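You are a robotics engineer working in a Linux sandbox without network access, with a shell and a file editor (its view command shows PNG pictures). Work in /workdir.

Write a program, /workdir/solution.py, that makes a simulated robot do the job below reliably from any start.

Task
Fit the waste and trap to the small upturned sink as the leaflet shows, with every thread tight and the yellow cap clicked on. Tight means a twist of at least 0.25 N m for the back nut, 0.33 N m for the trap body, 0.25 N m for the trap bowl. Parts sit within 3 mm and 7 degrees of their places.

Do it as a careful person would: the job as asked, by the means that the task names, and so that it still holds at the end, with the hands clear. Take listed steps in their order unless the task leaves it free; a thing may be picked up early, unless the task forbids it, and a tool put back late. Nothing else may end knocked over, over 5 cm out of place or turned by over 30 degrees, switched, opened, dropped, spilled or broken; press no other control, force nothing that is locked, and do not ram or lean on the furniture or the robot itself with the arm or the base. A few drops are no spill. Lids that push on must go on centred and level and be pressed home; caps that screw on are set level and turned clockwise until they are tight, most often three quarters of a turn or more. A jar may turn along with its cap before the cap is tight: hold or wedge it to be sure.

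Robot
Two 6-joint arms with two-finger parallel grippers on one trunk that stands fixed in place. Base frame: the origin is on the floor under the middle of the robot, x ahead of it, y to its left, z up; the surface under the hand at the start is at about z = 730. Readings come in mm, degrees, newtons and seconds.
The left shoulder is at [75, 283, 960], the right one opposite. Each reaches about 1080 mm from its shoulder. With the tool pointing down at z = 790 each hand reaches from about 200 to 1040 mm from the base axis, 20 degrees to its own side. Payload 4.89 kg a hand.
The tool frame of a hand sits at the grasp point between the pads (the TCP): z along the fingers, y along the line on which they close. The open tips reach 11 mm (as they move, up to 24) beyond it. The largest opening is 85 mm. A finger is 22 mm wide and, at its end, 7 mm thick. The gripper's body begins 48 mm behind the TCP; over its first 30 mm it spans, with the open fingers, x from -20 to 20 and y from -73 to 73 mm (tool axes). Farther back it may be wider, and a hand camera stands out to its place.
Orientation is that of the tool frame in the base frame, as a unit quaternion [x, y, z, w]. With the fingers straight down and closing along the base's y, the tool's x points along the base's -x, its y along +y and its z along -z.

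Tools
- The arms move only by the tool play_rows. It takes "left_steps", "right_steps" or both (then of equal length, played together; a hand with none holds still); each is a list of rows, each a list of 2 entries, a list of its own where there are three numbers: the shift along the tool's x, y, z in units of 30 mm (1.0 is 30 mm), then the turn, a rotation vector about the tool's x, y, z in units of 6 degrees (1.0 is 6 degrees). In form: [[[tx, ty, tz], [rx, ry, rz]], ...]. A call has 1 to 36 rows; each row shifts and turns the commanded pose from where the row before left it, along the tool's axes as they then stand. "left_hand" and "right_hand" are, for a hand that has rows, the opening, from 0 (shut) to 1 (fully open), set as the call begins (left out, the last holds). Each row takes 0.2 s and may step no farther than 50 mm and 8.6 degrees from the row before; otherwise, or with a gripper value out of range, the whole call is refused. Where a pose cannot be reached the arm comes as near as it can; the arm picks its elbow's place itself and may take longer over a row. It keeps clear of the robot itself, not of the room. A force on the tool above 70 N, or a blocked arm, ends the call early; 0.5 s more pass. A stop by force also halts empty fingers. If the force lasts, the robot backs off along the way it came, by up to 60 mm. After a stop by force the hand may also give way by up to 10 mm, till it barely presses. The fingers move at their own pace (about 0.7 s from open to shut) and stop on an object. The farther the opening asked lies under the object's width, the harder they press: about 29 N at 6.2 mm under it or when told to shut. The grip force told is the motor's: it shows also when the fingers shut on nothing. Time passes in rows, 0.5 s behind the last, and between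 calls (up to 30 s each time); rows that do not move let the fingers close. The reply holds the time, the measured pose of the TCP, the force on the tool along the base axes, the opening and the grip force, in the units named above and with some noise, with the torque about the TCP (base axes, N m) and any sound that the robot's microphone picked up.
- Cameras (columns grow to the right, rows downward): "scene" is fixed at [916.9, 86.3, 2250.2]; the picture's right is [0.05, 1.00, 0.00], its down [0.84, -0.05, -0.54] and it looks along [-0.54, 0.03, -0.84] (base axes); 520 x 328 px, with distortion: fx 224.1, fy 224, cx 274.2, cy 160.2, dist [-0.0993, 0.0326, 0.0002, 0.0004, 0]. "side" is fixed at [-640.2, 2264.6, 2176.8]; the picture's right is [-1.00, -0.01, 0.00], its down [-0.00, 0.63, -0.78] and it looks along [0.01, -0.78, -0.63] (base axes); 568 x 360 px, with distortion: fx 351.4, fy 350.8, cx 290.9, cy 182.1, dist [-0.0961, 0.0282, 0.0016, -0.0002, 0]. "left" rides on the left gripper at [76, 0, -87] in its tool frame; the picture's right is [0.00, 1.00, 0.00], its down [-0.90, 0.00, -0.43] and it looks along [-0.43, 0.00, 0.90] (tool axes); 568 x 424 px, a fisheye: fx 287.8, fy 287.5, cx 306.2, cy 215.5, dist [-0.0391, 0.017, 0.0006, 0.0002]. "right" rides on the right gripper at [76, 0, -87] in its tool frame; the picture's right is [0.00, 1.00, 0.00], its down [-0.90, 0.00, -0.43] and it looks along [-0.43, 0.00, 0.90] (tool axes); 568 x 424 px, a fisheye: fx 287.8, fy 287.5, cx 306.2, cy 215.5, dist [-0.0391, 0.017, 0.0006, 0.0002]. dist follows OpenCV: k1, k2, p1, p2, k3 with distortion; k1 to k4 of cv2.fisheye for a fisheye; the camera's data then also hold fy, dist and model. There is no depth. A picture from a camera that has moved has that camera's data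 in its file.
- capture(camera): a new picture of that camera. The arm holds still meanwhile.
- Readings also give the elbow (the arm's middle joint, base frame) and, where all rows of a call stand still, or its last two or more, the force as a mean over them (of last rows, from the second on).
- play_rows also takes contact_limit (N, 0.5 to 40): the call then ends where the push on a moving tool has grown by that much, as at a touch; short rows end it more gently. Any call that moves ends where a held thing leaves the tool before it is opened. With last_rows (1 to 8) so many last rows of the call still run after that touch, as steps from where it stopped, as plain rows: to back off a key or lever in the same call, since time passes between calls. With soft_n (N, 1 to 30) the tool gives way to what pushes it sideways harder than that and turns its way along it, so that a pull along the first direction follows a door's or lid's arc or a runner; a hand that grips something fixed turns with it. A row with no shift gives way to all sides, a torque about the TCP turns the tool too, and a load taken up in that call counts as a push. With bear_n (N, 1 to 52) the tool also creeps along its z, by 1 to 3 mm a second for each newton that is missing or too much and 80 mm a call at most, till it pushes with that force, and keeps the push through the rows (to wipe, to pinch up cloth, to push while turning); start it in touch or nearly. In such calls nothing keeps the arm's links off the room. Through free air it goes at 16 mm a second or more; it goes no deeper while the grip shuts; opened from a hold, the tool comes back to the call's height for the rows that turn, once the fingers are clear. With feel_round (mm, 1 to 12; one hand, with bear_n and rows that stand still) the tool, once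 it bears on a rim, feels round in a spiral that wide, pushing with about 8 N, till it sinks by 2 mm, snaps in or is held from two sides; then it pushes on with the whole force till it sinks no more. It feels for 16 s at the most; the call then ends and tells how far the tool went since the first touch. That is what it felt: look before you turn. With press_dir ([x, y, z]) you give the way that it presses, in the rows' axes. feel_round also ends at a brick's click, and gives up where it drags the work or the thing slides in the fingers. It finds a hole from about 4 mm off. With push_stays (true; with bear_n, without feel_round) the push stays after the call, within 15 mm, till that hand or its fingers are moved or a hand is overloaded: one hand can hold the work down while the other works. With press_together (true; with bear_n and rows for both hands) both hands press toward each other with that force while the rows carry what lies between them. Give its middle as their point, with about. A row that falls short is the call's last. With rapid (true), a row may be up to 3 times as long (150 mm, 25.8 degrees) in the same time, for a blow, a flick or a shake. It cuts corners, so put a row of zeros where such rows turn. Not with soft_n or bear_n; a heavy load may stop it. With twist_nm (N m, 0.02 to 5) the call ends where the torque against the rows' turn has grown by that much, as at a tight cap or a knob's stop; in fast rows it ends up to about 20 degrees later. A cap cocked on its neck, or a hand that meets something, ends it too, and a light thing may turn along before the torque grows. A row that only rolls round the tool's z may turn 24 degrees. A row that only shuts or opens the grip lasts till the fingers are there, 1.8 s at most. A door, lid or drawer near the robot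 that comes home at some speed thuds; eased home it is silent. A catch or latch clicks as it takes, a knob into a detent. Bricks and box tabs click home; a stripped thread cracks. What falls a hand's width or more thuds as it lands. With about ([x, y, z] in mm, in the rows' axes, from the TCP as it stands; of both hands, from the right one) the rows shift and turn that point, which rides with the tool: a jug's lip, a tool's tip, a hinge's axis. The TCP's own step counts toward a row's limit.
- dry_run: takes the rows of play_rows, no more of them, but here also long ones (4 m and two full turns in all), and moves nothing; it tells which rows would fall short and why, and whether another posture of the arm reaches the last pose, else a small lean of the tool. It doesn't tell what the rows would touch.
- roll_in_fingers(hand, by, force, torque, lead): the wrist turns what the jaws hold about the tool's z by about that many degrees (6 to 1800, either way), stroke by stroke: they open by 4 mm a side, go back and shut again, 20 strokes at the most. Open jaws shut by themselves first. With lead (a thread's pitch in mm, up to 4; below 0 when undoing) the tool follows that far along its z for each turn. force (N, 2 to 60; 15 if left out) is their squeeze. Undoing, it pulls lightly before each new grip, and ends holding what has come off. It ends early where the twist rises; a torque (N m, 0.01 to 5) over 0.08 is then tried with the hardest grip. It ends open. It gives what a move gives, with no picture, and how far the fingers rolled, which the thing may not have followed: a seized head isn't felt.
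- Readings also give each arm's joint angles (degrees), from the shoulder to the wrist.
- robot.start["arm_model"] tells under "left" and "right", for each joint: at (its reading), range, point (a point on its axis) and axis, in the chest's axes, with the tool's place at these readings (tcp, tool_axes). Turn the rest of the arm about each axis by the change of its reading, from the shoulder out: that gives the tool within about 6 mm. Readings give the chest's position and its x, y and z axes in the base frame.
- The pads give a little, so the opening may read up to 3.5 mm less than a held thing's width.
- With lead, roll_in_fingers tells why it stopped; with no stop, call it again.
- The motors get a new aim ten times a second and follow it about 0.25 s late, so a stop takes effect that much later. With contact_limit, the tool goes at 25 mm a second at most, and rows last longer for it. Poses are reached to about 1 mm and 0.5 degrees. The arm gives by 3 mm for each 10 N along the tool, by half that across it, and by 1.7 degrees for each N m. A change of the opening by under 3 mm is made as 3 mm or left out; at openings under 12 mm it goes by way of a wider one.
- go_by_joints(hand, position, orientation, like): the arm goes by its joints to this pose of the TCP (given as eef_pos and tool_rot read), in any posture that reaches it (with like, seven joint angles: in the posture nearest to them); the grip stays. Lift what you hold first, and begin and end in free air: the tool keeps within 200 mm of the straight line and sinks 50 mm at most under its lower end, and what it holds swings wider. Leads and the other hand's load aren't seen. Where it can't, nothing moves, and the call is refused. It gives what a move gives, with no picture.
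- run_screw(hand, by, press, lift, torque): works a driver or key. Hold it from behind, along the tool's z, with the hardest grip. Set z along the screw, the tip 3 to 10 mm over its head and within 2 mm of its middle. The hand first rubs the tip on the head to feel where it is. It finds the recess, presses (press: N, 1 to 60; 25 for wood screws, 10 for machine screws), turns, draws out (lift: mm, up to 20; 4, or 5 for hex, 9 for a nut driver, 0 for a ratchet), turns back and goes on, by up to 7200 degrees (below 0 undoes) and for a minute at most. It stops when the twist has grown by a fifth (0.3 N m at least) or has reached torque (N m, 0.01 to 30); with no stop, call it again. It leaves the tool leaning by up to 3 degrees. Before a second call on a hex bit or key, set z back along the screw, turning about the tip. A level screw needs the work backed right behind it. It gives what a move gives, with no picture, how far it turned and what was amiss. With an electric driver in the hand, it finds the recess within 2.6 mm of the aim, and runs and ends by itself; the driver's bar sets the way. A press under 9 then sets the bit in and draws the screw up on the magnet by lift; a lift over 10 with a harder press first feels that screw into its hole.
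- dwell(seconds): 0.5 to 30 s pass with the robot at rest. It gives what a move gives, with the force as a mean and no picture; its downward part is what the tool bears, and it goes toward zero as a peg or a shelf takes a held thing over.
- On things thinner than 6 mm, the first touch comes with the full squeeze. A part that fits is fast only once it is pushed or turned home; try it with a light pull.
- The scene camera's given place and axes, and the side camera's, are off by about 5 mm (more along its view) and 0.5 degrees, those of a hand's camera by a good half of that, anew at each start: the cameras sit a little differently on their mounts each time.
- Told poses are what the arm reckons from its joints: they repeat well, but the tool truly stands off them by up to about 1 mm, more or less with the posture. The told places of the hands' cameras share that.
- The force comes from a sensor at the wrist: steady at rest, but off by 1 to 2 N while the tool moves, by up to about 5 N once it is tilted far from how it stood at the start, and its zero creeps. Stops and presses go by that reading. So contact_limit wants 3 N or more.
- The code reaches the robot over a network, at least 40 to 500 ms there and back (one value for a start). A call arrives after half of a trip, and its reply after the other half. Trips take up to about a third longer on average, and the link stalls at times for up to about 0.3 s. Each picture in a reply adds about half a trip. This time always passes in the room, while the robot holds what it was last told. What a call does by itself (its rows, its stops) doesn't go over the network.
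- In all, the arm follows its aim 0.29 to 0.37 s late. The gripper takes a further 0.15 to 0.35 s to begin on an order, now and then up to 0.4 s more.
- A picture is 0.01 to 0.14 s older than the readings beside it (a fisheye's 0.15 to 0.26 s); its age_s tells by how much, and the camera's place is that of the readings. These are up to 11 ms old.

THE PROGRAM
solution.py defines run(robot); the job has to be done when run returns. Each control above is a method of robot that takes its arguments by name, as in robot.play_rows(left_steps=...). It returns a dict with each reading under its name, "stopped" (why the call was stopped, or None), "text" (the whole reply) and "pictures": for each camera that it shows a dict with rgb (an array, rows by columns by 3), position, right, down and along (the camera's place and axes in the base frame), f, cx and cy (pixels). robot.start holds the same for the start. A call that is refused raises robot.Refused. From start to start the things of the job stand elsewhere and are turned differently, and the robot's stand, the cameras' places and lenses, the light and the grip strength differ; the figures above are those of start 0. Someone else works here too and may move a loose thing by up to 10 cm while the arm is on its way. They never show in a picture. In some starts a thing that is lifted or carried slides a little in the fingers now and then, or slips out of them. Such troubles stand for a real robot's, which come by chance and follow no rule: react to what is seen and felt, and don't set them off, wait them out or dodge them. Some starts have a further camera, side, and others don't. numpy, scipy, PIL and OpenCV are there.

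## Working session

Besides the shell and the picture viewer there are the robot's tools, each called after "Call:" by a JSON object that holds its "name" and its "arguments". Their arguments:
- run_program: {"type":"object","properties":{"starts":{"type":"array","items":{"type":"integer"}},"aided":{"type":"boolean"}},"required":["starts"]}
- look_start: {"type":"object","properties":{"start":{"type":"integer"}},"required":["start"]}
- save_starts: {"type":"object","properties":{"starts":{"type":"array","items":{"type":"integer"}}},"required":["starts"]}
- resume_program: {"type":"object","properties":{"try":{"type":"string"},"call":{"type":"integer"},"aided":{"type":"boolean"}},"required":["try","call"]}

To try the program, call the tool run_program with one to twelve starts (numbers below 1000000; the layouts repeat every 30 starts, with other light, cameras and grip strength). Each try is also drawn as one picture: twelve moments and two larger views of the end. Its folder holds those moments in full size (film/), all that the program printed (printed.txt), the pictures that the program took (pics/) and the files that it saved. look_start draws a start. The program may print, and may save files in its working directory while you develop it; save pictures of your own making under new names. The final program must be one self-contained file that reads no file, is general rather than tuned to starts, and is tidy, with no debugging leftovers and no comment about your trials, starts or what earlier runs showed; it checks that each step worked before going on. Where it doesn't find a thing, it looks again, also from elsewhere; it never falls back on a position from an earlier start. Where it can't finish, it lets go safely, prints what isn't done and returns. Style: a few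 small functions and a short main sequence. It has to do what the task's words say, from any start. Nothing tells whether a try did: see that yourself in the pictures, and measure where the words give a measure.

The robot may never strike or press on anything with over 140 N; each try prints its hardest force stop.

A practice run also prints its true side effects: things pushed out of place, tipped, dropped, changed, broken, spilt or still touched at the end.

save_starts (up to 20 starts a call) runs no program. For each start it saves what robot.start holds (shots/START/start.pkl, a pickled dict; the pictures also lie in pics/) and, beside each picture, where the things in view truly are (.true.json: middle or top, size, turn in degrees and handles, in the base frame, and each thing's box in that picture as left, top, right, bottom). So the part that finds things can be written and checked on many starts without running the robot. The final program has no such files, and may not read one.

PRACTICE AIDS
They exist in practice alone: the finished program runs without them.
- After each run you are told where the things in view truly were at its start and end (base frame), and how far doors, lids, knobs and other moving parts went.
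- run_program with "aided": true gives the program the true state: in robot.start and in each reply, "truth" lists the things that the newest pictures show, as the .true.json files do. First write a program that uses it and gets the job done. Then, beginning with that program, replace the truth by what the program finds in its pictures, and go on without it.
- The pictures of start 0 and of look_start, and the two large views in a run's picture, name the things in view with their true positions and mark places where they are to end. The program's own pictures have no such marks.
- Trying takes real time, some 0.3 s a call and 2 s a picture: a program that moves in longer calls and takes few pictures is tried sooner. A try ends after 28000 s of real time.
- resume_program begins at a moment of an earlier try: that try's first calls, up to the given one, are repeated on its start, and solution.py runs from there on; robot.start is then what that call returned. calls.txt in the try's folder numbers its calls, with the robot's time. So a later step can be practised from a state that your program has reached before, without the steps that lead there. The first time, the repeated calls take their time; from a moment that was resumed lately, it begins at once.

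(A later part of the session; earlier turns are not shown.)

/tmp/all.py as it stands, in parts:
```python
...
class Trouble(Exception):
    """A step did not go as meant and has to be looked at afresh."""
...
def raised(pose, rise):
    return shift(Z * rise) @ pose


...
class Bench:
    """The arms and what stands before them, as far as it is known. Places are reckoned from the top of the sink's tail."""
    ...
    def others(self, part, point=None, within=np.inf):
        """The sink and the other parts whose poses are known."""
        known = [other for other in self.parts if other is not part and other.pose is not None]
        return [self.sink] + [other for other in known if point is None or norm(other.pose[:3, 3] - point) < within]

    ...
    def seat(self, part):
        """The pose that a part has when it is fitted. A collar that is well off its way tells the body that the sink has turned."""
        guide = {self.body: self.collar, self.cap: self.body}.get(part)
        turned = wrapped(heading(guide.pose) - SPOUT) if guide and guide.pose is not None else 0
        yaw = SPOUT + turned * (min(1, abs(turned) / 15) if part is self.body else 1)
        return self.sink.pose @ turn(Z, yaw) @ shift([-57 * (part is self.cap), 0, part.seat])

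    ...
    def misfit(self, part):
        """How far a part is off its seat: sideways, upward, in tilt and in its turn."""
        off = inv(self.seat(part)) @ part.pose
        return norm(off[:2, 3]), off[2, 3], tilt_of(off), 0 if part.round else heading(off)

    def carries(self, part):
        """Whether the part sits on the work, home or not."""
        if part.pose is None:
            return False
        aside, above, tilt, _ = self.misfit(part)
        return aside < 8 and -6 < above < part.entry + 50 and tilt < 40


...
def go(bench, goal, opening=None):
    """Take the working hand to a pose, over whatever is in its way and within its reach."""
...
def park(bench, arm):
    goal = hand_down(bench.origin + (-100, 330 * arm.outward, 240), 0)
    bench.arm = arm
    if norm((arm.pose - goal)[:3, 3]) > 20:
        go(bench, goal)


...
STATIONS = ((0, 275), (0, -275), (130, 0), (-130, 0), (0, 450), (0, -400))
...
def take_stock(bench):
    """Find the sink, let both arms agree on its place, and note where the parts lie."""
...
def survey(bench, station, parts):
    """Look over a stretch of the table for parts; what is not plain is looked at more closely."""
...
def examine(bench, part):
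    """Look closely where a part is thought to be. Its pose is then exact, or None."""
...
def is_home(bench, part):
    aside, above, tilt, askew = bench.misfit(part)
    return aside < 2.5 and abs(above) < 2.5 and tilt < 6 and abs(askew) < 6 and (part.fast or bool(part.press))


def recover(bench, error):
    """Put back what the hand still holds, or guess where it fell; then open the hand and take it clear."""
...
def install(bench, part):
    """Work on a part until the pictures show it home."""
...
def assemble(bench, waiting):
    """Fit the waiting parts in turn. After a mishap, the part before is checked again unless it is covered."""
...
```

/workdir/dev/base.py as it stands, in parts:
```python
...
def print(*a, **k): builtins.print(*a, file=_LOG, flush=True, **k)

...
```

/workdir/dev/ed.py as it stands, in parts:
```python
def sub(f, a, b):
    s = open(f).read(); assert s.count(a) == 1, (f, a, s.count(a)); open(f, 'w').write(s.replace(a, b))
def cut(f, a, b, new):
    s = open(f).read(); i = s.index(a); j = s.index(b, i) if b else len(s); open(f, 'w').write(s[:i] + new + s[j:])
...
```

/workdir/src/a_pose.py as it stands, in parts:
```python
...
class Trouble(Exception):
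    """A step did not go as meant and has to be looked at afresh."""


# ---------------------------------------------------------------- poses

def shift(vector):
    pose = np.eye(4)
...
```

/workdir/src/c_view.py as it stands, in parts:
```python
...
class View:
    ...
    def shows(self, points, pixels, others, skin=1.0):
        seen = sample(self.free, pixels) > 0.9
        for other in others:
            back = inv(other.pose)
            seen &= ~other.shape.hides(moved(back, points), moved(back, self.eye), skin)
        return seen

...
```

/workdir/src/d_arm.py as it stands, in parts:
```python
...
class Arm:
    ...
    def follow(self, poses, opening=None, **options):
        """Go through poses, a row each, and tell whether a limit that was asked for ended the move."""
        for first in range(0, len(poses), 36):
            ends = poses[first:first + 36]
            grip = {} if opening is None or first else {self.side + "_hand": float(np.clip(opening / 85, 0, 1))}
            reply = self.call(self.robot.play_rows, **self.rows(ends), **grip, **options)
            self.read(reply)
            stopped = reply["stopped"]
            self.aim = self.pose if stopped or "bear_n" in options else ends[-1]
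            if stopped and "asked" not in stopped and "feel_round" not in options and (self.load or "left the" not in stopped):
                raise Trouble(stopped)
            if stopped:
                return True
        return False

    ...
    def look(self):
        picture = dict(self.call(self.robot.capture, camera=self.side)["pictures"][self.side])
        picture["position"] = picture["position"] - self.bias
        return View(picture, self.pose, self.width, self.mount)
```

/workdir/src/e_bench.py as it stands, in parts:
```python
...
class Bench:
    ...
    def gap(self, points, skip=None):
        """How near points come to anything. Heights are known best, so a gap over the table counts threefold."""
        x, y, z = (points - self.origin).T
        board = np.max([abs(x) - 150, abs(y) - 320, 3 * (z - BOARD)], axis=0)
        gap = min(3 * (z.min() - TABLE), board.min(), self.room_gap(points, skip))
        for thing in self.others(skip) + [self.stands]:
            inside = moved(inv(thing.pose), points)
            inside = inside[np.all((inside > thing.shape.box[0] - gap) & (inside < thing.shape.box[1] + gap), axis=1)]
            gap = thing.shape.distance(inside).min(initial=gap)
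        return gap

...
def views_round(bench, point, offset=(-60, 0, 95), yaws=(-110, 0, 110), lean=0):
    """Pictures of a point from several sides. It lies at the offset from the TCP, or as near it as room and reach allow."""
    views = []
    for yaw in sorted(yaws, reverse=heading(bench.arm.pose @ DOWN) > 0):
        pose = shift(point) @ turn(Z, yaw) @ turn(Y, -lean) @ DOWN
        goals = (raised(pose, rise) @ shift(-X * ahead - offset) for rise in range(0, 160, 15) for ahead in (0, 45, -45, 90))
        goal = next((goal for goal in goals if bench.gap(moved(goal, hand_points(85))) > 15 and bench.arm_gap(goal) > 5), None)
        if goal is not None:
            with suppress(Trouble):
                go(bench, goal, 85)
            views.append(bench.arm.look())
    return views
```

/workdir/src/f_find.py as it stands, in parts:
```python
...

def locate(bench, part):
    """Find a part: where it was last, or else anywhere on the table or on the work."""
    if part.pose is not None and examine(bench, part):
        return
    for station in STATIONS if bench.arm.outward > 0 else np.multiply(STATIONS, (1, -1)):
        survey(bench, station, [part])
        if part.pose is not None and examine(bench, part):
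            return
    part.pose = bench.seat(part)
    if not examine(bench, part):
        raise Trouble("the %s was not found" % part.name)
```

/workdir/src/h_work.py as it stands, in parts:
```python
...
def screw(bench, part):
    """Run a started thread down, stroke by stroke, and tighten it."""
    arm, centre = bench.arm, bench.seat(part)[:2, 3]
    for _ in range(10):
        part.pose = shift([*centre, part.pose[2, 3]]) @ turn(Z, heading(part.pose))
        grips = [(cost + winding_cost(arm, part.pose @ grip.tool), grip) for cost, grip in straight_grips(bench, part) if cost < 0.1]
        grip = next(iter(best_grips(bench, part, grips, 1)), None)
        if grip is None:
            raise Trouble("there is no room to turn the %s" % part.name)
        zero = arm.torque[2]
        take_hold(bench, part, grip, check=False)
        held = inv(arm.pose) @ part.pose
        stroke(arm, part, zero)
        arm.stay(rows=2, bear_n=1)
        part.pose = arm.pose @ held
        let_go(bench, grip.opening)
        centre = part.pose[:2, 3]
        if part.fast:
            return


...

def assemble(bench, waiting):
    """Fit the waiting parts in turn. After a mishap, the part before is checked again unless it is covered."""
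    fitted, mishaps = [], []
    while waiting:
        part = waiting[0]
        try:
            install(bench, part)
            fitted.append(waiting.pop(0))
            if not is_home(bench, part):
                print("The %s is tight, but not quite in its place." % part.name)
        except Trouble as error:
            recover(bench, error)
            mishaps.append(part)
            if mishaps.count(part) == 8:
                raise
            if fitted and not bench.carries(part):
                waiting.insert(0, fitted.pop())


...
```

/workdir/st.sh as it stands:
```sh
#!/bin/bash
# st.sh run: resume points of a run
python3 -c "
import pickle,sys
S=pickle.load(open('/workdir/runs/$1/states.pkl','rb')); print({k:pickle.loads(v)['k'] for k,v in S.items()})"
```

```bash
cd /workdir; cat src/b_shape.py src/g_hold.py; cat dev/wrap.py; cat mk.sh; cat dev/ed.py
```

```text
# ---------------------------------------------------------------- shapes

def pipe(bottom, top, outer, inner=0.0, x=0.0, y=0.0):
    """An upright pipe; a pipe is its two ends and its two radii."""
    return [x, y, bottom, x, y, top, outer, inner]


def branch(start, end, z, outer, inner=0.0):
    return [start, 0, z, end, 0, z, outer, inner]


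class Shape:
    """A union of pipes in its own frame. Those of the filling take up room but show no edges."""

    def __init__(self, *pipes, filling=(), spacing=3.0):
        self.drawn = len(pipes)
        pipes = np.array([*pipes, *filling], float)
        self.base, self.outer, self.inner = pipes[:, :3], pipes[:, 6], pipes[:, 7]
        self.length = norm(pipes[:, 3:6] - self.base, axis=1)
        self.axis = unit(pipes[:, 3:6] - self.base)
        self.spacing = spacing
        rims, skin, core = [], [], []
        for k, length, outer, inner in zip(range(self.drawn), self.length, self.outer, self.inner):
            rims += [self.circle(k, at, radius, spacing) for at in (0, length) for radius in (outer, inner) if radius]
            skin += [self.circle(k, at, outer, 5)[0] for at in np.linspace(0, length, 2 + int(length / 5))]
            middle = max((outer + inner) / 2, outer - 5)
            count = 1 + int(length / 12)
            core += [self.circle(k, (at + 0.5) * length / count, middle, 4 * spacing)[0] for at in range(count)]
        self.rims, self.tangents = (np.vstack(column) for column in zip(*rims))
        self.skin, self.core = np.vstack(skin), np.vstack(core)
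        self.radius = norm(self.skin, axis=1).max()
        ends, reach = pipes[:, :6].reshape(-1, 2, 3), (self.outer[:, None] * (1 - abs(self.axis)))[:, None]
        self.box = (ends - reach).min((0, 1)), (ends + reach).max((0, 1))

    def circle(self, k, at, radius, spacing):
        angles = np.linspace(0, 2 * np.pi, 4 * max(2, round(radius * 1.6 / spacing)), endpoint=False)[:, None]
        spokes = np.cos(angles) * Y + np.sin(angles) * cross(self.axis[k], Y)
        return self.base[k] + at * self.axis[k] + radius * spokes, cross(self.axis[k], spokes)

    def distance(self, points):
        """How far each point lies outside the material."""
        offsets = points[:, None] - self.base
        along = (offsets * self.axis).sum(-1)
        radial = np.sqrt(np.maximum((offsets ** 2).sum(-1) - along ** 2, 0))
        across = np.maximum(radial - self.outer, np.where(self.inner > 0, self.inner - radial, -np.inf))
        beyond = np.maximum(-along, along - self.length)
        outside = np.hypot(np.maximum(across, 0), np.maximum(beyond, 0))
        return (outside + np.minimum(np.maximum(across, beyond), 0)).min(1)

    def hides(self, points, eye, skin=0.3):
        """Whether material lies between each point and the eye."""
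        rays = eye - points
        along = points @ self.axis.T - (self.base * self.axis).sum(1)
        rate = rays @ self.axis.T + 1e-9
        ends = (skin - along) / rate, (self.length - skin - along) / rate
        enter, leave = np.maximum(np.minimum(*ends), 0), np.minimum(np.maximum(*ends), 1)
        a = (rays ** 2).sum(1)[:, None] - rate ** 2 + 1e-6
        b = (points * rays).sum(1)[:, None] - rays @ self.base.T - along * rate
        c = ((points[:, None] - self.base) ** 2).sum(-1) - along ** 2
        first, nearest, last = (c + t * (2 * b + t * a) for t in (enter, np.clip(-b / a, enter, leave), leave))
        in_wall = (self.inner == 0) | (np.maximum(first, last) > (self.inner + skin) ** 2)
        return ((enter < leave) & (nearest < (self.outer - skin) ** 2) & in_wall).any(1)

    def outline(self, eye):
        """Points on the edges that an eye sees, and the edges' directions."""
        points, tangents = [self.rims], [self.tangents]
        for base, axis, length, outer in zip(self.base[:self.drawn], self.axis, self.length, self.outer):
            toward = eye - base - (eye - base) @ axis * axis
            cosine = outer / norm(toward)
            if cosine < 1:
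                count = max(1, round(length / self.spacing))
                line = base + np.outer((np.arange(count) + 0.5) * length / count, axis) + outer * cosine * unit(toward)
                side = outer * math.sqrt(1 - cosine ** 2) * unit(cross(axis, toward))
                points += [line + side, line - side]
                tangents.append(np.tile(axis, (2 * count, 1)))
        points, tangents = np.vstack(points), np.vstack(tangents)
        seen = ~self.hides(points, eye)
        return points[seen], tangents[seen]


@dataclass(eq=False)
class Part:
    """A thing on the bench. Its origin is the middle of its axis; a branch that matters points along x."""
    name: str
    shape: Shape
    colour: tuple = (0, 0, 0)  # logarithms: brightness, red over green, blue over green
    rests: tuple = (0,)  # the tilts in which it can lie
    reversible: bool = False
    seat: float = 0  # its height, when fitted, over the top of the sink's tail
    entry: float = 0  # how far over its seat it is set down
    tips: float = 0  # how far up its axis the fingertips go
    shut: float = 0  # the opening that holds it
    rubber: bool = False
    soft: bool = False  # whether the grip squashes it
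    lead: float = 0  # how far it is set down short of its turn, since a thread will take it round
    torque: float = 0  # the twist that its thread is given, N m
    press: float = 0  # the opening with which the fingertips press it home
    shows: float = 0.3  # the least grade at which it is believed to be on the work
    pose: np.ndarray = None
    turned: float = 0  # how far it has been screwed on
    fast: bool = False  # whether it has been felt to be tight, or heard to click

    @property
    def round(self):
        return not self.shape.base[:, 0].any()

    def across(self, z):
        """Its outer diameter near a height on its axis."""
        radii = norm(self.shape.skin[:, :2], axis=1)
        return 2 * radii[(abs(self.shape.skin[:, 2] - z) < 7.5) & (radii < self.shape.outer[0] + 0.1)].max()


def kit():
    """The parts in the leaflet's order."""
    washer = Part("lower washer", Shape(pipe(-2.5, 2.5, 28.8, 20.2)), (-1.65, 0, 0), reversible=True,
                  seat=-62.5, entry=2.5, tips=-4.5, shut=54, rubber=True, press=43)
    body = Shape(pipe(-33, 19.3, 27.6, 20.6), pipe(18.5, 33.7, 22.6, 19.6), branch(21, 62.8, 1, 16, 12.8),
                 branch(-22, -57, -4, 7.75), pipe(-4, 31, 7.75, 4.3, x=-57), pipe(10, 19, 10.5, x=-57),
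                 filling=[pipe(-20, 20, 22, 19), pipe(-22, -14, 22, 12)])
    return [
        washer,
        Part("overflow collar", Shape(pipe(-11, 11, 26.8, 20.6), branch(22, 57.8, 0, 8.9, 6)), (-0.75, -0.02, 0.03),
             (0, 90), True, seat=-48.6, tips=-5, shut=46, lead=3, press=43),
        replace(washer, name="upper washer", seat=-35, entry=0),
        Part("back nut", Shape(pipe(-7, 7, 27.8, 20.6)), (-1.1, -0.45, -0.3), (0, 90), True,
             seat=-25.3, entry=7.5, tips=-3, shut=45, torque=0.42),
        Part("tail seal", Shape(pipe(3, 5.5, 19.6, 11.5), pipe(-5.5, 3.5, 14.3, 11.5), spacing=2), (-1.1, 1.05, -0.2),
             (0, 35, 180), seat=-1.5, entry=3, tips=-1.5, shut=12, rubber=True, soft=True, press=28),
        Part("trap body", body, (0.05, 0, 0), (0, 90, 180), seat=21, entry=7.5, tips=3, shut=40, lead=16, torque=0.5),
        Part("dip tube", Shape(pipe(-35, 35, 13.6, 11.8)), (-0.7, 0.04, -0.04), (0, 90), True,
             seat=43, tips=17, shut=15, press=20),
        Part("trap seal", Shape(pipe(-2.5, 2.5, 28.9, 23.5)), (-0.75, -0.48, 0.55), reversible=True,
             seat=42, entry=41, tips=-9.8, rubber=True, soft=True, press=49),
        Part("trap bowl", Shape(pipe(-24, 23.5, 27.6, 23), filling=[pipe(20, 24, 24.5)]), (0.1, 0, 0), (0, 90, 180),
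             seat=69, entry=6, tips=1.5, shut=42, torque=0.42, shows=0.46),
        Part("yellow cap", Shape(pipe(-9, 8.8, 10.7, 8), filling=[pipe(6, 9.3, 9)], spacing=1.5), (-0.7, 0.27, -1.3),
             (0, 90, 180), seat=48, entry=1, tips=-3, shut=10)]


def fingertip(width):
    """How far the fingertips reach beyond the TCP at an opening."""
    return math.sqrt(57.1 ** 2 - (width / 2 - 4.9) ** 2) - 32.7


def hand_blocks(width):
    """The gripper as blocks, each given by its eight corners in the tool frame; the last three are out of sight."""
    half, tip = width / 2, fingertip(width)
    finger = [(11, (half, half + 7, tip), (half, half + 7, tip - 38)),
              (8, (half + 7, half + 13, tip - 6), (half + 7, half + 13, tip - 38)),
              (19.5, (half, half + 31, tip - 40), (half - 2, half + 31, tip - 55)),
              (14, (half + 17, half + 31, tip - 50), (52, 70, -88)),
              (19.5, (half - 2, half + 12, tip - 48), (6, 22, -80))]
    blocks = [[[x, side * y, z] for *ys, z in ends for y in ys for x in (-reach, reach)]
              for reach, *ends in finger for side in (-1, 1)]
    for xs, reach, zs in (((-20, 20), 42, (-48, -100)), ((-38, 38), 38, (-97, -200)),
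                          ((-55, -30), 16, (-82, -122)), ((62, 98), 15, (-80, -115))):
        blocks.append([[x, y, z] for z in zs for y in (-reach, reach) for x in xs])
    return np.array(blocks, float)


@lru_cache(None)
def hand_points(width):
    """Points all through the gripper, the closer together the nearer its tips."""
    points = []
    for corners in hand_blocks(width).reshape(-1, 2, 2, 2, 3):
        spacing = 5.5 - min(corners[..., 2].max(), 0) / 4.5
        sides = (norm(np.diff(corners, axis=k), axis=-1).max() for k in range(3))
        shares = (np.linspace([1, 0], [0, 1], 1 + math.ceil(side / spacing)) for side in sides)
        points.append(np.einsum("ai,bj,ck,ijkx->abcx", *shares, corners).reshape(-1, 3))
    return np.vstack(points)


# ---------------------------------------------------------------- choosing a grip

@dataclass
class Grip:
    tool: np.ndarray  # the TCP in the frame of the part
    width: float
    opening: float
    rest: np.ndarray = None  # how the part is turned when it is set down from this grip


def straight_grips(bench, part):
    """Grips along the axis from above, with their costs."""
    width = part.across(part.tips)
    for spin, short, spare in product(range(0, 360, 15), (0, 1.5, 3), (15, 8)):
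        askew = 0 if part.round else abs(math.sin(math.radians(spin)))
        if askew < 0.6:
            tool = hand_down(Z * (part.tips + short + fingertip(width)), spin)
            yield 4 * askew + short / 2, Grip(tool, width, width + spare)


def spins(part):
    """Turns about a part's axis; when it lies, one of them points straight up."""
    x, y, z = part.pose[2, :3]
    return np.arange(0, 360, 15) + (math.degrees(math.atan2(y, x)) if abs(z) < 0.8 else 0)


def slanted_grips(bench, part, depths=(22, 13, 7), pitches=(45, 35, 55)):
    """Grips on an end of the part with the hand at a slant to its axis, so that it can be tipped over; with costs.

    Held by its upper end, it can be stood up; held by its lower end, it can be laid on its side.
    """
    heights = part.shape.skin[:, 2]
    ends = (0, 180) if part.reversible or tilt_of(part.pose) > 115 else (0,)
    for end, depth, pitch, spin, roll, spare in product(ends, depths, pitches, spins(part), (0, 180), (13, 8)):
        top = -heights.min() if end else heights.max()
        width, sine, cosine = part.across(-top if end else top), math.sin(math.radians(pitch)), math.cos(math.radians(pitch))
        tips = [-np.clip(width / 2 - 1.5 - 11 * cosine, 0, 11 * sine), 0, top - min(depth, np.ptp(heights) - 1.5) + 11 * sine]
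        side = turn(X, end) @ turn(Z, spin)
        tool = side @ shift(tips) @ turn(Y, pitch) @ hand_down(Z * fingertip(width), roll)
        rest = turn(Y, -90 if pitch > 60 or end and not part.reversible else 0) @ inv(side)
        yield (depths[0] - depth) / 5 + abs(pitch - pitches[0]) / 10, Grip(tool, width, width + spare, rest)


def crosswise_grips(bench, part):
    """Grips across a lying part or on its two ends, with which it can be laid down where there is more room; with costs."""
    yield from slanted_grips(bench, part, (28, 22, 13), (90, 75, 105))
    length = np.ptp(part.shape.skin[:, 2])
    for spin, roll, spare in product(spins(part), (90, 270), (13, 8)):
        tool = turn(Z, spin) @ turn(Y, 90) @ hand_down(Z * (fingertip(length) - 6), roll)
        yield 3, Grip(tool, length, length + spare, turn(Y, -90) @ turn(Z, -spin))


def wall_grips(bench, part):
    """Upright grips on the wall of a limp ring, with one finger inside it, which leave it round; with costs."""
    outer, inner = part.shape.outer[0], part.shape.inner[0]
    for spin, under, opening, roll in product(range(0, 360, 15), (7, 6, 5, 4, 1.3), (22, 17), (0, 180)):
        wall = part.pose @ turn(Z, spin) @ shift(Y * (outer + inner) / 2)
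        tool = hand_down(wall[:3, 3] + Z * (fingertip(outer - inner) - under), heading(wall) + roll)
        yield 10 * abs(wall[2, 0]) + 1.5 * (7 - under), Grip(inv(part.pose) @ tool, outer - inner, opening)


def way_out(tool):
    """The steepest way in which the open fingers slide off what they hold."""
    return unit(Z - tool[2, 1] * tool[:3, 1])


def room_for(bench, part, pose, grip):
    """The least gap round the hand, on its way in, at a part that has this pose."""
    tool = pose @ grip.tool
    gap = bench.gap(moved(tool, hand_points(round(grip.width))), part)
    for back in (0, 15, 35) if gap > 0 else ():
        hand = moved(tool, hand_points(round(grip.opening))) + way_out(tool) * back
        gap = min(gap, bench.gap(hand, part), part.shape.distance(moved(inv(pose), hand)).min() + 1)
    return min(gap, *(bench.arm_gap(shift(way_out(tool) * back) @ tool) for back in (0, 50))) if gap > 0 else gap


def roomiest(options, room, plenty, count=1):
    """The best of (cost, option) pairs by the room that they leave, up to plenty, less their cost."""
    rated = []
    for cost, option in sorted(options, key=lambda pair: pair[0]):
        if sum(score >= plenty - cost for score, _ in rated) >= count:
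            break
        gap = room(option)
        if gap > 0.5:
            rated.append((min(gap, plenty) - cost, option))
    return [option for _, option in ranked(rated)[:count]]


def best_grips(bench, part, grips, count):
    """The grips that can be taken where the part lies, with an upright hand preferred."""
    def room(grip):
        shut = part.shape.distance(moved(grip.tool, hand_points(math.ceil(grip.width)))).min()
        return room_for(bench, part, part.pose, grip) if shut > -1.5 else shut

    options = []
    for cost, grip in grips:
        tool = part.pose @ grip.tool
        if tool[2, 2] < -0.45 and abs(tool[2, 1]) < 0.6:
            repeats = sum(norm((tool - other)[:3, 3]) < 12 and norm((tool - other)[:3, :3]) < 0.3 for other in bench.tried)
            options.append((cost + 2 * repeats + 5 * abs(tool[2, 1]) + 3 * tool[2, 2] + 0.3 * tool[0, 0], grip))
    return roomiest(options, room, 7, count)


def winding_cost(arm, tool):
    """Less for a pose from which the wrist can turn farther clockwise."""
    joints = arm.solve(tool)
    return 0 if joints is None else -arm.winding(joints) / 30


def seat_goals(bench, part, grip):
    """The poses in which an upright hand may set the part on the work, with their costs.

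    A ring that is held by its wall swings toward that side as it drops, so that side is set in a little, and away from the branches.
    """
    entry = raised(bench.seat(part), part.entry)
    for yaw in range(0, 360, 15) if part.round else [part.lead]:
        goal = entry @ turn(Z, yaw) @ shift(grip.tool[:3, 3] * (-0.08, -0.08, 0)) @ aligning(grip.tool[:3, 2], -Z)
        tool = goal @ grip.tool
        yield winding_cost(bench.arm, tool) if part.torque else 0.3 * tool[0, 0] + abs(tool - goal)[1, 3] / 5, goal


def free_spots(bench, part):
    """A few level spots, well apart, where there is room for a part and an upright hand; with their costs."""
    corners = [bench.origin + (x, y * bench.arm.outward, 0) for x, y in ((-130, 140), (130, 380))]
    spots = lattice(np.min(corners, 0), np.max(corners, 0), 20).reshape(-1, 3)
    spots[:, 2] = bench.level(spots)
    rim = (part.shape.outer[0] + 8) * np.r_[np.eye(3)[:2], -np.eye(3)[:2]]
    chosen = []
    for score, spot in ranked((min(bench.gap(spot[None] + 25 * Z, part), 70) - norm(spot - part.pose[:3, 3]) / 15, spot)
                              for spot in spots if np.all(bench.level(spot + rim) == spot[2])):
        apart = all(norm(spot - other) > 45 for _, other in chosen)
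        if len(chosen) < 7 and apart and bench.arm_gap(hand_down(spot + (-15, 0, 30), 0)) > 0:
            chosen.append((-score / 5, spot))
    return chosen


def table_goals(bench, part, grip):
    """Poses in which the part may be set down and then taken anew, with their costs."""
    rest = raised(grip.rest, -moved(grip.rest, part.shape.skin)[:, 2].min())
    slants = [other for _, other in slanted_grips(bench, part, (13,), (45,))]
    for (cost, spot), yaw in product(free_spots(bench, part) if rest[2, 3] < 42 else (), range(0, 360, 30)):
        goal = shift(spot) @ turn(Z, yaw) @ rest
        upright = (other for other in slants if (goal @ other.tool)[2, 2] < -0.69)
        if bench.gap(moved(raised(goal, 6), part.shape.skin), part) > 12 and (
                abs(rest[2, 2]) > 0.9 or any(room_for(bench, part, goal, other) > 1 for other in upright)):
            yield cost + 2 * abs(rotation_vector(goal @ inv(part.pose))[2]) / 180, goal


def leaning_goals(bench, part, grip):
    """Poses from which a ring that is lifted off its stand comes to lean on it, with their costs."""
    for side in (-17, 17):
        goal = shift((part.pose @ grip.tool)[:3, 0] * side + 9 * Z) @ part.pose
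        yield -min(bench.gap(moved(raised(goal, 20), part.shape.skin), part), 30), goal


def plan(bench, part, grips, goals):
    """A grip and a goal that both leave room for the hand, or None."""
    for grip in best_grips(bench, part, grips(bench, part), 6):
        if bench.arm.can_reach(part.pose @ grip.tool):
            for goal in roomiest(goals(bench, part, grip), lambda goal: room_for(bench, part, raised(goal, 4), grip), 7, 3):
                if bench.arm.can_reach(raised(goal, 4) @ grip.tool):
                    return grip, goal
    return None


# ======== development logging (not part of the final program)
import time as _time, pickle as _pickle, traceback as _tb
_LOG = open('log.txt', 'w'); _T0 = _time.time(); _S = dict(truth={}, t=0, n=0, views=[], calls=0)
_NAME = {'lower washer': 'rubber washer', 'upper washer': 'rubber washer', 'yellow cap': 'blanking cap', 'sink': 'small upturned sink'}
_OFF = {'overflow collar': 15.5, 'trap body': -2.7}
def _log(*a): print('[%d %.0f]' % (_S['calls'], _time.time() - _T0), *a, file=_LOG, flush=True)
def _f(v, d=1): return '(' + ','.join('%.*f' % (d, x) for x in np.ravel(v)) + ')'
def _note(reply):
    if isinstance(reply, dict):
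        got = {}
        for t in reply.get('truth') or []: got.setdefault(t['name'], []).append(t)
        _S['truth'].update(got)
def _cmp(part, pose=None):
    pose = part.pose if pose is None else pose
    if pose is None: return 'NONE'
    name = _NAME.get(part.name, part.name); c = moved(pose, X * _OFF.get(name, 0))
    s = '%s t%.0f' % (_f(pose[:3, 3] - _S['bench'].origin), tilt_of(pose)) + ('' if part.round else ' y%.0f' % heading(pose))
    T = _S['truth'].get(name)
    if T:
        t = min(T, key=lambda t: norm(c - t['centre'])); e = c - t['centre']
        s += ' err%s tt%d' % (_f(e), t['tilt']) + ('' if part.round else ' ty%.0f' % t['yaw'])
    return s
class _Robot:
    def __init__(s, r): s.r = r; s.start = r.start; s.Refused = r.Refused; _note(r.start)
    def play_rows(s, **k):
        rep = s.r.play_rows(**k); _S['calls'] += 1; _note(rep); _S['last'] = rep
        side = 'left' if 'left_steps' in k else 'right'
        opt = {a: b for a, b in k.items() if not a.endswith('_steps') and not a.endswith('_hand')}
        heard = [l for l in rep['text'].splitlines() if 'heard' in l]
        if _VERB > 2 and len(k[side + '_steps']) < 3 or _VERB and opt or heard or 'feel_round' in k or (rep['stopped'] and 'asked' not in rep['stopped']):
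            _log('      ', opt, len(k[side + '_steps']), _f(np.array(rep[side + '_eef_pos']) - _S['bench'].origin - _S['bench'].arm.bias), 'F', _f(rep[side + '_ft_force']), 'Tz', rep[side + '_ft_torque'][2], 'w', rep[side + '_grip_width'], 'q7', rep[side + '_joint angles'][6], (rep['stopped'] or '')[:200 if 'feel_round' in k else 40], heard or '')
        return rep
    def dry_run(s, **k):
        rep = s.r.dry_run(**k); _S['calls'] += 1
        if 'short' in rep['text']: _log('  dry', len(list(k.values())[0]), rep['text'][:230])
        return rep
    def capture(s, **k):
        rep = s.r.capture(**k); _S['calls'] += 1; _note(rep); return rep
def _hook(name, before=None, after=None):
    f = globals()[name]
    def g(*a, **k):
        if before: before(*a, **k)
        try: r = f(*a, **k)
        except Trouble as e:
            if not getattr(e, 'seen', 0): e.seen = 1; _log('!! TROUBLE in', name, e, 'w', _S['bench'].arm.width)
            raise
        if after: after(r, *a, **k)
        return r
    globals()[name] = g
_look = Arm.look
def _look2(arm):
    v = _look(arm); _S['n'] += 1; v.n = _S['n']
    b = _S['bench']
    _S['views'].append(dict(n=v.n, call=_S['calls'], lens={k: x for k, x in v.lens.items() if k != 'rgb'}, jpg=cv2.imencode('.png', v.lens['rgb'])[1], pose=arm.pose, w=arm.width, mount=arm.mount, side=arm.side,
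        sink=b.sink.pose, parts={p.name: p.pose for p in b.parts}, truth=dict(_S['truth'])))
    return v
Arm.look = _look2
_init = Bench.__init__
def _init2(b, r): _S['bench'] = b; _init(b, r)
Bench.__init__ = _init2
_hook('polish', after=lambda r, *a: _S.update(score=r[0]))
_hook('search', after=lambda r, part, views, spots, *a: len(spots) > 1 and _log('  survey', part.name, 'v%d' % views[0].n, '%.2f %s' % (r[0][0], _cmp(part, r[0][1])) if r else 'none'))
_hook('examine', before=lambda *a: _S.update(score=0), after=lambda r, b, p: _log('examine', p.name, 'v%d' % _S['n'], '%.2f' % _S['score'], _cmp(p), 'mis' + _f(b.misfit(p)) if r and b.carries(p) else ''))
_hook('calibrate', after=lambda r, sh, pose, views: _log('cal', len(views), 'start', _f((pose - r[1])[:3, 3]), _f(r[1][:3, 3]), 'mount', _f(r[0][:3, 3]), 'grade %.2f' % grade(_S['bench'].sink, r[1], views), [t['centre'] for t in _S['truth'].get('small upturned sink', [])]))
def _plan(r, b, p, grips, goals):
    if r is None: _log('  plan', goals.__name__, 'none'); return
    g, goal = r; t = p.pose @ g.tool; u = goal @ g.tool
    _log('  plan', goals.__name__, 'open %.0f room %.1f tilt %.0f yaw %.0f -> %s tilt %.0f yaw %.0f room %.1f' % (g.opening, room_for(b, p, p.pose, g), 180 - tilt_of(t), heading(t @ DOWN), _f(goal[:3, 3] - b.origin, 0), 180 - tilt_of(u), heading(u @ DOWN), room_for(b, p, raised(goal, 4), g)))
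_hook('plan', after=_plan)
_hook('take_hold', before=lambda b, p, g, **k: _S.update(grip=g), after=lambda r, b, p, g, **k: _VERB and _log('  hold w', b.arm.width, _f(g.tool[:3, 3]), _f(g.tool[:3, 2], 2)))
_hook('pick_up', after=lambda r, b, p, g: _log('  picked w', b.arm.width, _cmp(p)))
def _hv(r, b, p, goal, rise):
    d = inv(b.arm.held) @ _S['was']; _log('  in hand v%d w' % _S['n'], b.arm.width, 'slid', _f((inv(b.arm.held) - inv(_S['was']))[:3, 3]), _f(rotation_vector(d)), _cmp(p))
_hook('hover', before=lambda b, *a: _S.update(was=b.arm.held), after=_hv)
_hook('find_mouth', after=lambda r, arm, *a: _log('  mouth', _f(r[:2])))
def _lg(b, o):
    a = b.arm
    if a.load: _log('  letting go', _cmp(a.load), 'w', a.width)
_hook('let_go', before=_lg)
_hook('start_thread', before=lambda a, p: _S.update(c0=_S['calls']), after=lambda r, a, p: (_log('  thread took after', _S['calls'] - _S['c0'], 'calls'), _S.update(tq=[(45, 0)])))
_hook('unseat', after=lambda r, b, p, *a: _log('  unseated', _cmp(p)))
_hook('centre_ring', after=lambda r, b, p: _log('  centred', 'tube', _cmp(b.parts[6])))
_reach = Arm.reach
_wr = Arm.wrench
def _wr2(a):
    r = _wr(a); _S['wr'] = _S.get('wr', []) + [r]
    if len(_S['wr']) % 2 == 0: d = _S['wr'][-2] - r; _log('    bears', _f(d[0]), _f(d[1], 2))
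    return r
Arm.wrench = _wr2
def _reach2(a, poses, opening=None):
    q = a.joints
    try: _reach(a, poses, opening)
    except Trouble as e:
        if 'short' in str(e): _log('  SHORT', a.side, 'from q', _f(q, 0), 'at q', _f(a.joints, 0), _f(a.pose[:3, 3], 0), 'goal', _f(poses[-1][:3, 3], 0), 'rot', _f(rotation_vector(inv(a.pose) @ poses[-1]), 0), 'qgoal', a.solve(poses[-1]), len(poses), _S['last']['text'].splitlines()[0][:300], _S['last']['text'].splitlines()[-1][:300])
        raise
    if _VERB > 1 and len(poses) == 1: _log('        F', _f(a.force), 'T', _f(a.torque, 2), 'e', _f((a.pose - poses[-1])[:3, 3]))
Arm.reach = _reach2
_tw = Arm.twist
def _tw2(a, angle, *s, **k):
    r = _tw(a, angle, *s, **k); _S['tq'] = _S.get('tq', []) + [(angle, float(a.torque[2]))]; return r
Arm.twist = _tw2
_hook('insert', before=lambda *a: _S.update(tq=[]))
_hook('screw', after=lambda r, b, p: _log('  screwed', p.fast, 'total %.0f' % sum(a for a, t in _S['tq']), [t for a, t in _S['tq'][-7:]], 'Tz %.2f' % _S.get('peak', 0), _cmp(p)), before=lambda *a: _S.update(peak=0))
_hook('follow_work', before=lambda b, *a: _S.update(sk=b.sink.pose), after=lambda r, b, *a: _log('  work moved', _f((b.sink.pose - _S['sk'])[:2, 3]), 'err', _f((b.sink.pose[:3, 3] - _S['truth']['small upturned sink'][0]['centre'])[:2]) + ' sinkyaw %.0f' % _S['truth']['small upturned sink'][0]['yaw'] if _S['truth'] else '', 'collar %.1f' % heading(b.collar.pose) + (' true %.0f' % _S['truth']['overflow collar'][0]['yaw'] if _S['truth'] else '') if b.carries(b.collar) else ''))
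_hook('press', after=lambda r, b, p: _log('  pressed', p.fast, _cmp(p)))
_read = Arm.read
def _read2(arm, reply): _read(arm, reply); _S['peak'] = max(_S.get('peak', 0), arm.torque[2])
Arm.read = _read2
for _n in ('bring', 'locate', 'go', 'insert', 'take_stock'): _hook(_n)
_hook('install', after=lambda r, b, p: _log('== DONE', p.name))
_STATES = {}
def _snap(b, part):
    _STATES[_S['calls']] = _pickle.dumps(dict(model=_S['start'], sink=b.sink.pose, stands=b.stands.pose, arm=b.arms.index(b.arm), k=b.parts.index(part),
        arms=[(a.mount, a.bias) for a in b.arms], parts=[(p.pose, p.turned, p.fast) for p in b.parts], calls=_S['calls']))
_hook('locate', before=_snap)
_run = run
def _resume(robot):
    global take_stock, install
    st = _pickle.loads(_RESUME); still = [[[0, 0, 0], [0, 0, 0]]]
    r = _Robot(robot); _S['calls'] = st['calls'] + 1
    r.start = dict(robot.play_rows(left_steps=still, right_steps=still), **st['model']); _S['start'] = st['model']; _note(r.start)
    def take_stock(b):
        b.sink.pose, b.stands.pose, b.arm = st['sink'], st['stands'], b.arms[st['arm']]
        for a, (m, bias) in zip(b.arms, st['arms']): a.mount, a.bias = m, bias; a.read(r.start); a.aim = a.pose
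        for p, v in zip(b.parts, st['parts']): p.pose, p.turned, p.fast = v
    inst = install
    def install(b, p):
        if st['k'] <= b.parts.index(p) <= st['k'] + _STEPS - 1: inst(b, p)
    _run(r)
def run(robot):
    try:
        if _RESUME: _resume(robot)
        else:
            _S['start'] = {k: robot.start[k] for k in ('arm_model', 'chest position')}
            _run(_Robot(robot))
    except Exception: _log(_tb.format_exc())
    _log('END robot time', _S.get('last', {}).get('time_s'))
    _pickle.dump(_S['views'], open('views.pkl', 'wb')); _pickle.dump(_STATES, open('states.pkl', 'wb'))
#!/bin/bash
# mk.sh [verbosity] [run call steps]: build the development version
cd /workdir; cat src/*.py dev/wrap.py > solution.py; echo "_VERB = ${1:-0}" >> solution.py
python3 - "$2" "$3" "${4:-10}" >> solution.py <<'P'
import sys,pickle
r,c,n=sys.argv[1:]
if not r: print('_RESUME = None')
else:
    S=pickle.load(open(f'runs/{r}/states.pkl','rb'))
    if int(c) not in S: print('states at',{k:pickle.loads(v)['k'] for k,v in S.items()},file=sys.stderr)
    print('_RESUME =',repr(S[int(c)])); print('_STEPS =',n)
P
python3 -c "import ast;ast.parse(open('solution.py').read())"
def sub(f, a, b):
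    s = open(f).read(); assert s.count(a) == 1, (f, a, s.count(a)); open(f, 'w').write(s.replace(a, b))
def cut(f, a, b, new):
    s = open(f).read(); i = s.index(a); j = s.index(b, i) if b else len(s); open(f, 'w').write(s[:i] + new + s[j:])
A, B, C, D, E, F, G, H = ('/workdir/src/%s.py' % n for n in 'a_pose b_shape c_view d_arm e_bench f_find g_hold h_work'.split())
W = '/workdir/dev/wrap.py'
```

```bash
cd /workdir; cat runs/06[0-9]_start*/log.txt | grep -a "TROUBLE" | sed -E 's/^\[[0-9 ]+\] //; s/ w [0-9.]+$//; s/[0-9]+(\.[0-9]+)?/N/g' | cut -c1-230 | sort | uniq -c | sort -rn | head -30; ./st.sh 069_start103 | cut -c1-900; cat sm.sh lg.sh
```

```text
     21 !! TROUBLE in go the left arm fell short
     19 !! TROUBLE in take_hold the fingers missed the lower washer
     18 !! TROUBLE in go stopped in row N (left hand): the force on the tool passed its limit at N N (the readings are from after the stop); the commanded pose is now the measured one
     16 !! TROUBLE in take_hold the fingers did not get to the trap body
     13 !! TROUBLE in let_go the right arm fell short
      8 !! TROUBLE in locate the lower washer was not found
      7 !! TROUBLE in locate the trap body was not found
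      5 !! TROUBLE in pick_up stopped in row N (left hand): the held thing left the tool; the commanded pose is now the measured one
      4 !! TROUBLE in go the right arm fell short
      4 !! TROUBLE in go stopped in row N (left hand): the held thing left the tool; the commanded pose is now the measured one
      3 !! TROUBLE in take_hold the yellow cap is no longer there
      3 !! TROUBLE in locate the upper washer was not found
      2 !! TROUBLE in take_hold the back nut is no longer there
      2 !! TROUBLE in start_thread the thread of the trap body did not take
      1 !! TROUBLE in take_hold the tail seal is no longer there
      1 !! TROUBLE in take_hold the fingers did not get to the trap bowl
      1 !! TROUBLE in take_hold the fingers did not get to the dip tube
      1 !! TROUBLE in start_thread the thread of the trap bowl did not take
      1 !! TROUBLE in pick_up stopped in row N (right hand): the held thing left the tool; the commanded pose is now the measured one
      1 !! TROUBLE in locate the tail seal was not found
      1 !! TROUBLE in locate the overflow collar was not found
      1 !! TROUBLE in locate the back nut was not found
      1 !! TROUBLE in install the right arm fell short
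      1 !! TROUBLE in install the left arm fell short
      1 !! TROUBLE in install the fingers missed the lower washer
      1 !! TROUBLE in install the fingers did not get to the trap body
      1 !! TROUBLE in go stopped in row N (right hand): the held thing left the tool; the commanded pose is now the measured one
      1 !! TROUBLE in go stopped in row N (right hand): the force on the tool passed its limit at N N (the readings are from after the stop); the commanded pose is now the measured one
      1 !! TROUBLE in go stopped in row N (left hand): the arm was blocked (upper arm on something outside); the commanded pose is now the measured one
      1 !! TROUBLE in find_mouth the right arm fell short
{73: 0, 98: 0, 104: 1, 129: 1, 135: 2, 159: 2, 165: 3, 196: 3, 252: 3, 258: 4, 277: 4, 283: 5, 304: 5, 335: 5, 408: 5, 492: 4, 545: 3, 624: 2, 681: 1, 796: 0, 849: 0, 904: 0, 957: 0, 1006: 0, 1059: 0, 1106: 0, 1153: 0}
#!/bin/bash
# sm.sh run: one line per try, with troubles
for d in $(ls -d /workdir/runs/$1_start* | sort -t t -k3 -n); do
echo "${d##*_start}: $(grep -c DONE $d/log.txt) $(grep -h 'screwed' $d/log.txt | sed 's/.*total //; s/ .*//' | tr '\n' ' ')took $(grep -h 'took after' $d/log.txt | sed 's/.*after //; s/ .*//' | tr '\n' ' ')ring $(grep -c 'examine trap seal' $d/log.txt) $(grep -h 'TROUBLE\|Traceback' $d/log.txt | sed 's/^\[\([0-9]*\) [0-9]*\]/\1/; s/!! TROUBLE in //; s/the //g' | cut -c1-60 | head -${2:-3} | tr '\n' '|')"
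done
#!/bin/bash
# lg.sh start [pattern]: the newest log of a start
d=$(ls -d /workdir/runs/${R:-*}_start$1 | tail -1); sed "s/'//g; s/^\[\([0-9]*\) [0-9]*\]/\1/; s/-0\.0\([,)]\)/0\1/g; s/\([(,]\)0\.0\([,)]\)/\10\2/g; s/ q7 [-0-9.]*//; s/stopped in row [0-9]* ([a-z]* hand)//; s/  */ /g" $d/log.txt | grep -E "${2:-.}" | cut -c1-${3:-170}
```

```bash
cd /workdir; for p in "missed the lower washer" "did not get to the trap body" "let_go the right arm fell" "go the left arm fell" "go the right arm fell" "passed its limit" "was blocked"; do echo "$p: $(grep -ac "$p" runs/06[0-9]_start*/log.txt | grep -v ':0' | sed 's#runs/##; s#/log.txt##' | tr '\n' ' ')"; done
```

```text
missed the lower washer: 060_start19:7 061_start19:13 
did not get to the trap body: 060_start19:17 
let_go the right arm fell: 060_start19:11 060_start28:2 
go the left arm fell: 060_start17:1 060_start23:16 066_start94:1 069_start103:3 
go the right arm fell: 060_start19:11 060_start28:6 
passed its limit: 060_start28:1 069_start103:18 
was blocked: 069_start103:1 
```

```bash
cd /workdir/dev; cp -r ../src ../src_bak_070; python3 - <<'E'
from ed import *
sub(A, '''    """A step did not go as meant and has to be looked at afresh."""
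''', '''    """A step did not go as meant and has to be looked at afresh."""


class Knock(Trouble):
    """The arm has run into something."""
''')
sub(D, '''            if stopped and "asked" not in stopped and "feel_round" not in options and (self.load or "left the" not in stopped):
                raise Trouble(stopped)
''', '''            if stopped and ("passed its limit" in stopped or "blocked" in stopped):
                raise Knock(stopped)
            if stopped and "asked" not in stopped and "feel_round" not in options and (self.load or "left the" not in stopped):
                raise Trouble(stopped)
''')
sub(B, '''    pose: np.ndarray = None
''', '''    pose: np.ndarray = None
    missing: bool = False  # whether it is being searched for
''')
sub(E, '''        """How near points come to anything. Heights are known best, so a gap over the table counts threefold."""
''', '''        """How near points come to anything. Heights are known best, so a gap over the table counts threefold.

        A missing part may be on the work, so its seat counts as taken.
        """
''')
sub(E, '''        for thing in self.others(skip) + [self.stands]:
''', '''        unseen = [replace(part, pose=raised(self.seat(part), part.entry)) for part in self.parts if part.missing]
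        for thing in self.others(skip) + unseen + [self.stands]:
''')
sub(E, '''            with suppress(Trouble):
                go(bench, goal, 85)
            views.append(bench.arm.look())
''', '''            try:
                go(bench, goal, 85)
            except Trouble as error:
                if isinstance(error, Knock):
                    raise
            views.append(bench.arm.look())
''')
cut(F, 'def locate(', None, '''def guesses(bench, part):
    """Give a part, one after another, the poses that it may have: its last one, its seat and whatever a survey shows."""
    last = part.pose
    yield last
    part.missing = True
    if last is not None and norm((last - bench.seat(part))[:2, 3]) < 100:
        yield bench.seat(part)
    for station in STATIONS if bench.arm.outward > 0 else np.multiply(STATIONS, (1, -1)):
        survey(bench, station, [part])
        yield part.pose
    yield bench.seat(part)


def locate(bench, part):
    """Find a part: where it was last, or else anywhere on the work or on the table."""
    for part.pose in guesses(bench, part):
        if part.pose is not None and examine(bench, part):
            part.missing = False
            return
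    raise Trouble("the %s was not found" % part.name)
''')
sub(F, '''    """Give a part, one after another, the poses that it may have: its last one, its seat and whatever a survey shows."""''',
       '''    """The poses that a part may have, the likeliest first: its last one, its seat and whatever a survey shows."""''')
sub(H, '''        part.pose = arm.pose @ held
        let_go''', '''        part.pose = arm.pose @ held
        part.pose = raised(part.pose, max(-bench.misfit(part)[1], 0))  # the fingers may have slid down it
        let_go''')
cut(H, 'def assemble(', None, '''def persist(bench, part, before):
    """Install a part in spite of mishaps. After one, the part before is checked again unless it is covered."""
    mishaps = 0
    while True:
        try:
            if mishaps and before:
                locate(bench, part)
                if not bench.carries(part):
                    install(bench, before)
            return install(bench, part)
        except Trouble as error:
            recover(bench, error)
            mishaps += 3 if isinstance(error, Knock) else 1
            if mishaps >= 8:
                raise


def run(robot):
    bench = Bench(robot)
    waiting = bench.parts[:8] + [bench.tube] + bench.parts[8:]  # the loose tube is checked again before the bowl hides it
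    before = None
    try:
        take_stock(bench)
        while waiting:
            persist(bench, waiting[0], before)
            before = waiting.pop(0)
            if not is_home(bench, before):
                print("The %s is tight, but not quite in its place." % before.name)
    except Trouble as error:
        print("Not fitted: %s (%s)." % (", ".join(dict.fromkeys(part.name for part in waiting)), error))
    with suppress(Trouble):
        park(bench, bench.arm)
''')
E
grep -n "def sample" -A12 ../src/c_view.py | head -5; cd ..; R=069 ./lg.sh 103 . 150 | sed -n '28,62p'
```

```text
5:def sample(image, pixels):
6-    """The image's values at an array of (column, row) places."""
7-    if not pixels.size:
8-        return np.zeros(pixels.shape[:-1] + image.shape[2:])
9-    flat = pixels.reshape(len(pixels), -1, 2).astype(np.float32)
125 mouth (0,0.0)
127 letting go (0,-0.4,-46.4) t0 y-87 err(-0.3,0,1.3) tt0 ty-87 w 52.8
135 work moved (-0.1,-0.3) err (0.1,0.1) sinkyaw -90 collar -86.7 true -87
135 work moved (0,0) err (0.2,0) sinkyaw -90 collar -86.6 true -87
135 examine overflow collar v51 0.62 (0.1,-0.8,-48.6) t0 y-87 err(0,-0.4,-0.9) tt0 ty-87 mis(1.0,0,0.0,3.4)
135 == DONE overflow collar
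141 examine upper washer v54 0.61 (-99.6,269.9,-130.5) t0 err(0.3,-0.2,0.2) tt0 
143 plan seat_goals open 73 room 2.9 tilt 0 yaw -0 -> (0,0,-35) tilt 0 yaw -90 room 3.1
149 picked w 56.8 (-99.0,269.9,-105.9) t0 err(0.9,-0.2,-0.3) tt0
152 in hand v56 w 56.8 slid (0.7,0,-1.0) (0,-0.1,0) (0.4,0.5,16.3) t0 err(0.4,0.4,1.0) tt0
156 mouth (0,0.0)
157 letting go (0.4,0.4,-33.8) t0 err(-0.6,0.3,-0.1) tt0 w 56.8
165 work moved (0,0) err (0.2,0) sinkyaw -90 collar -86.3 true -87
165 work moved (0,0.0) err (0.2,0) sinkyaw -90 collar -86.0 true -87
165 examine upper washer v59 0.46 (0.2,0.1,-33.1) t1 err(-0.8,0,1.6) tt0 mis(0,1.9,1.1,0)
165 == DONE upper washer
171 examine back nut v62 0.70 (-70.0,354.1,-143.5) t0 err(0,0,1.1) tt0 
173 plan seat_goals open 71 room 8.7 tilt 0 yaw 75 -> (0,0,-18) tilt 0 yaw 120 room 8.6
179 picked w 55.2 (-70.8,354.7,-118.7) t0 err(0.2,0.6,1.0) tt0
182 in hand v64 w 55.2 slid (0.3,0,-0.4) (0,0,0) (0.2,0.3,21.5) t0 err(0.2,0.2,1.1) tt0
186 mouth (0,0.0)
193 thread took after 6 calls
194 letting go (0,0.1,-16.6) t0 err(-0.1,0,1.0) tt0 w 55.2
202 work moved (0.2,0.4) err (0.2,0.4) sinkyaw -90 collar -85.6 true -87
202 work moved (0,0.0) err (0.2,0.5) sinkyaw -90 collar -85.5 true -87
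202 examine back nut v67 0.57 (-0.2,0.4,-17.4) t0 err(-0.2,0.3,0.2) tt0 mis(0.4,7.9,0.1,0)
252 screwed True total 1091 [0.16, 0.21, 0.32, 0.31, 0.22, 0.37, 0.4] Tz 0.40 (-0.1,-0.2,-28.2) t0 err(-0.1,-0.3,-3.6) tt0
258 work moved (0.1,-0.1) err (0.3,0.3) sinkyaw -90 collar -87.6 true -89
258 work moved (0.1,0) err (0.4,0.3) sinkyaw -90 collar -88.3 true -89
258 examine back nut v70 0.53 (0.2,0.4,-25.3) t0 err(0.2,0.3,-0.6) tt0 mis(0.3,0,0.0,0)
258 == DONE back nut
264 examine tail seal v73 0.65 (118.1,207.0,-136.5) t0 err(0.1,-0.1,0.2) tt0 
266 plan seat_goals open 54 room 8.5 tilt 0 yaw 2 -> (0,0,2) tilt 0 yaw -0 room 4.0
272 picked w 18.8 (117.2,207.7,-111.4) t0 err(-0.8,-0.4,1.2) tt0
274 in hand v74 w 18.8 slid (0,0.0,0) (0,0.0,0) (0.9,0.9,19.3) t0 err(-1.2,-0.2,0.9) tt0
```

```bash
cd /workdir/dev; python3 - <<'E'
from ed import *
sub(E, '''            except Trouble as error:
                if isinstance(error, Knock):
                    raise
''', '''            except Knock:
                raise
            except Trouble:
                pass  # a picture from as far as the hand got will do
''')
sub(F, '''    for part.pose in guesses(bench, part):
        if part.pose is not None and examine(bench, part):
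''', '''    for guess in guesses(bench, part):
        part.pose = guess
        if guess is not None and examine(bench, part):
''')
E
cd ..; R=069 ./lg.sh 103 . 170 | sed -n '68,90p'; ./mk.sh 1 069_start103 335 2
```

```text
290 examine trap body v80 0.59 (-101.1,-329.2,-114.5) t73 y172 err(-0.2,-0.5,0.8) tt73 ty150 
290 plan seat_goals none
292 plan table_goals open 58 room 7.5 tilt 28 yaw 50 -> (-70,-280,-109) tilt 45 yaw 90 room 7.5
298 picked w 47.6 (-101.0,-328.7,-88.3) t73 y171 err(-1.0,1.1,2.0) tt73 ty149
301 in hand v82 w 47.6 slid (0.8,0,0.6) (0,0,0.7) (-70.4,-279.9,-94.1) t0 y-148 err(-1.1,-1.5,-0.4) tt1 ty-148
302 letting go (-69.9,-279.6,-108.6) t0 y-148 err(-1.7,-1.2,0) tt0 ty-148 w 47.6
310 examine trap body v85 0.55 (-69.0,-277.9,-109.0) t0 y-148 err(0.3,0.5,-0.3) tt0 ty-148 
312 plan seat_goals open 70 room 8.4 tilt 0 yaw 32 -> (0,0,28) tilt 0 yaw 106 room 8.4
318 picked w 54.8 (-68.9,-277.8,-84.4) t0 y-149 err(-0.7,0.5,-0.7) tt0 ty-148
321 in hand v87 w 54.8 slid (0.8,0,-0.4) (0,0.1,-0.4) (0.9,0.4,50.8) t0 y-74 err(-0.9,0.9,-0.5) tt0 ty-74
325 mouth (0,0.0)
332 thread took after 6 calls
333 letting go (0,0.6,27.5) t0 y-118 err(-0.7,0.9,0.1) tt0 ty-119 w 54.8
341 work moved (0.8,-0.3) err (-0.2,1.2) sinkyaw -90 collar -87.3 true -89
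341 work moved (0.1,-0.2) err (-0.2,0.9) sinkyaw -90 collar -87.1 true -89
341 examine trap body v90 0.57 (0.9,0,28.3) t1 y-119 err(0.1,0.3,0.9) tt0 ty-119 mis(0,7.3,0.8,-29.6)
408 screwed True total 1102 [0.34, 0.26, 0.33, 0.13, 0.49, 0.37, 0.65] Tz 0.65 (-1.9,0.7,3.4) t1 y-95 err(-0.7,0.3,-17.9) tt0 ty-88
414 examine trap body v93 0.30 NONE 
420 survey trap body v94 0.30 (213.3,-96.3,-110.1) t15 y10 err(211.7,-99.9,-132.2) tt0 ty-88
426 examine trap body v99 0.24 NONE 
432 examine trap body v102 0.26 NONE 
438 examine trap body v105 0.20 NONE 
445 survey trap body v106 0.18 (-164.4,300.3,-122.4) t97 y85 err(-163.4,294.5,-143.5) tt0 ty-88
```

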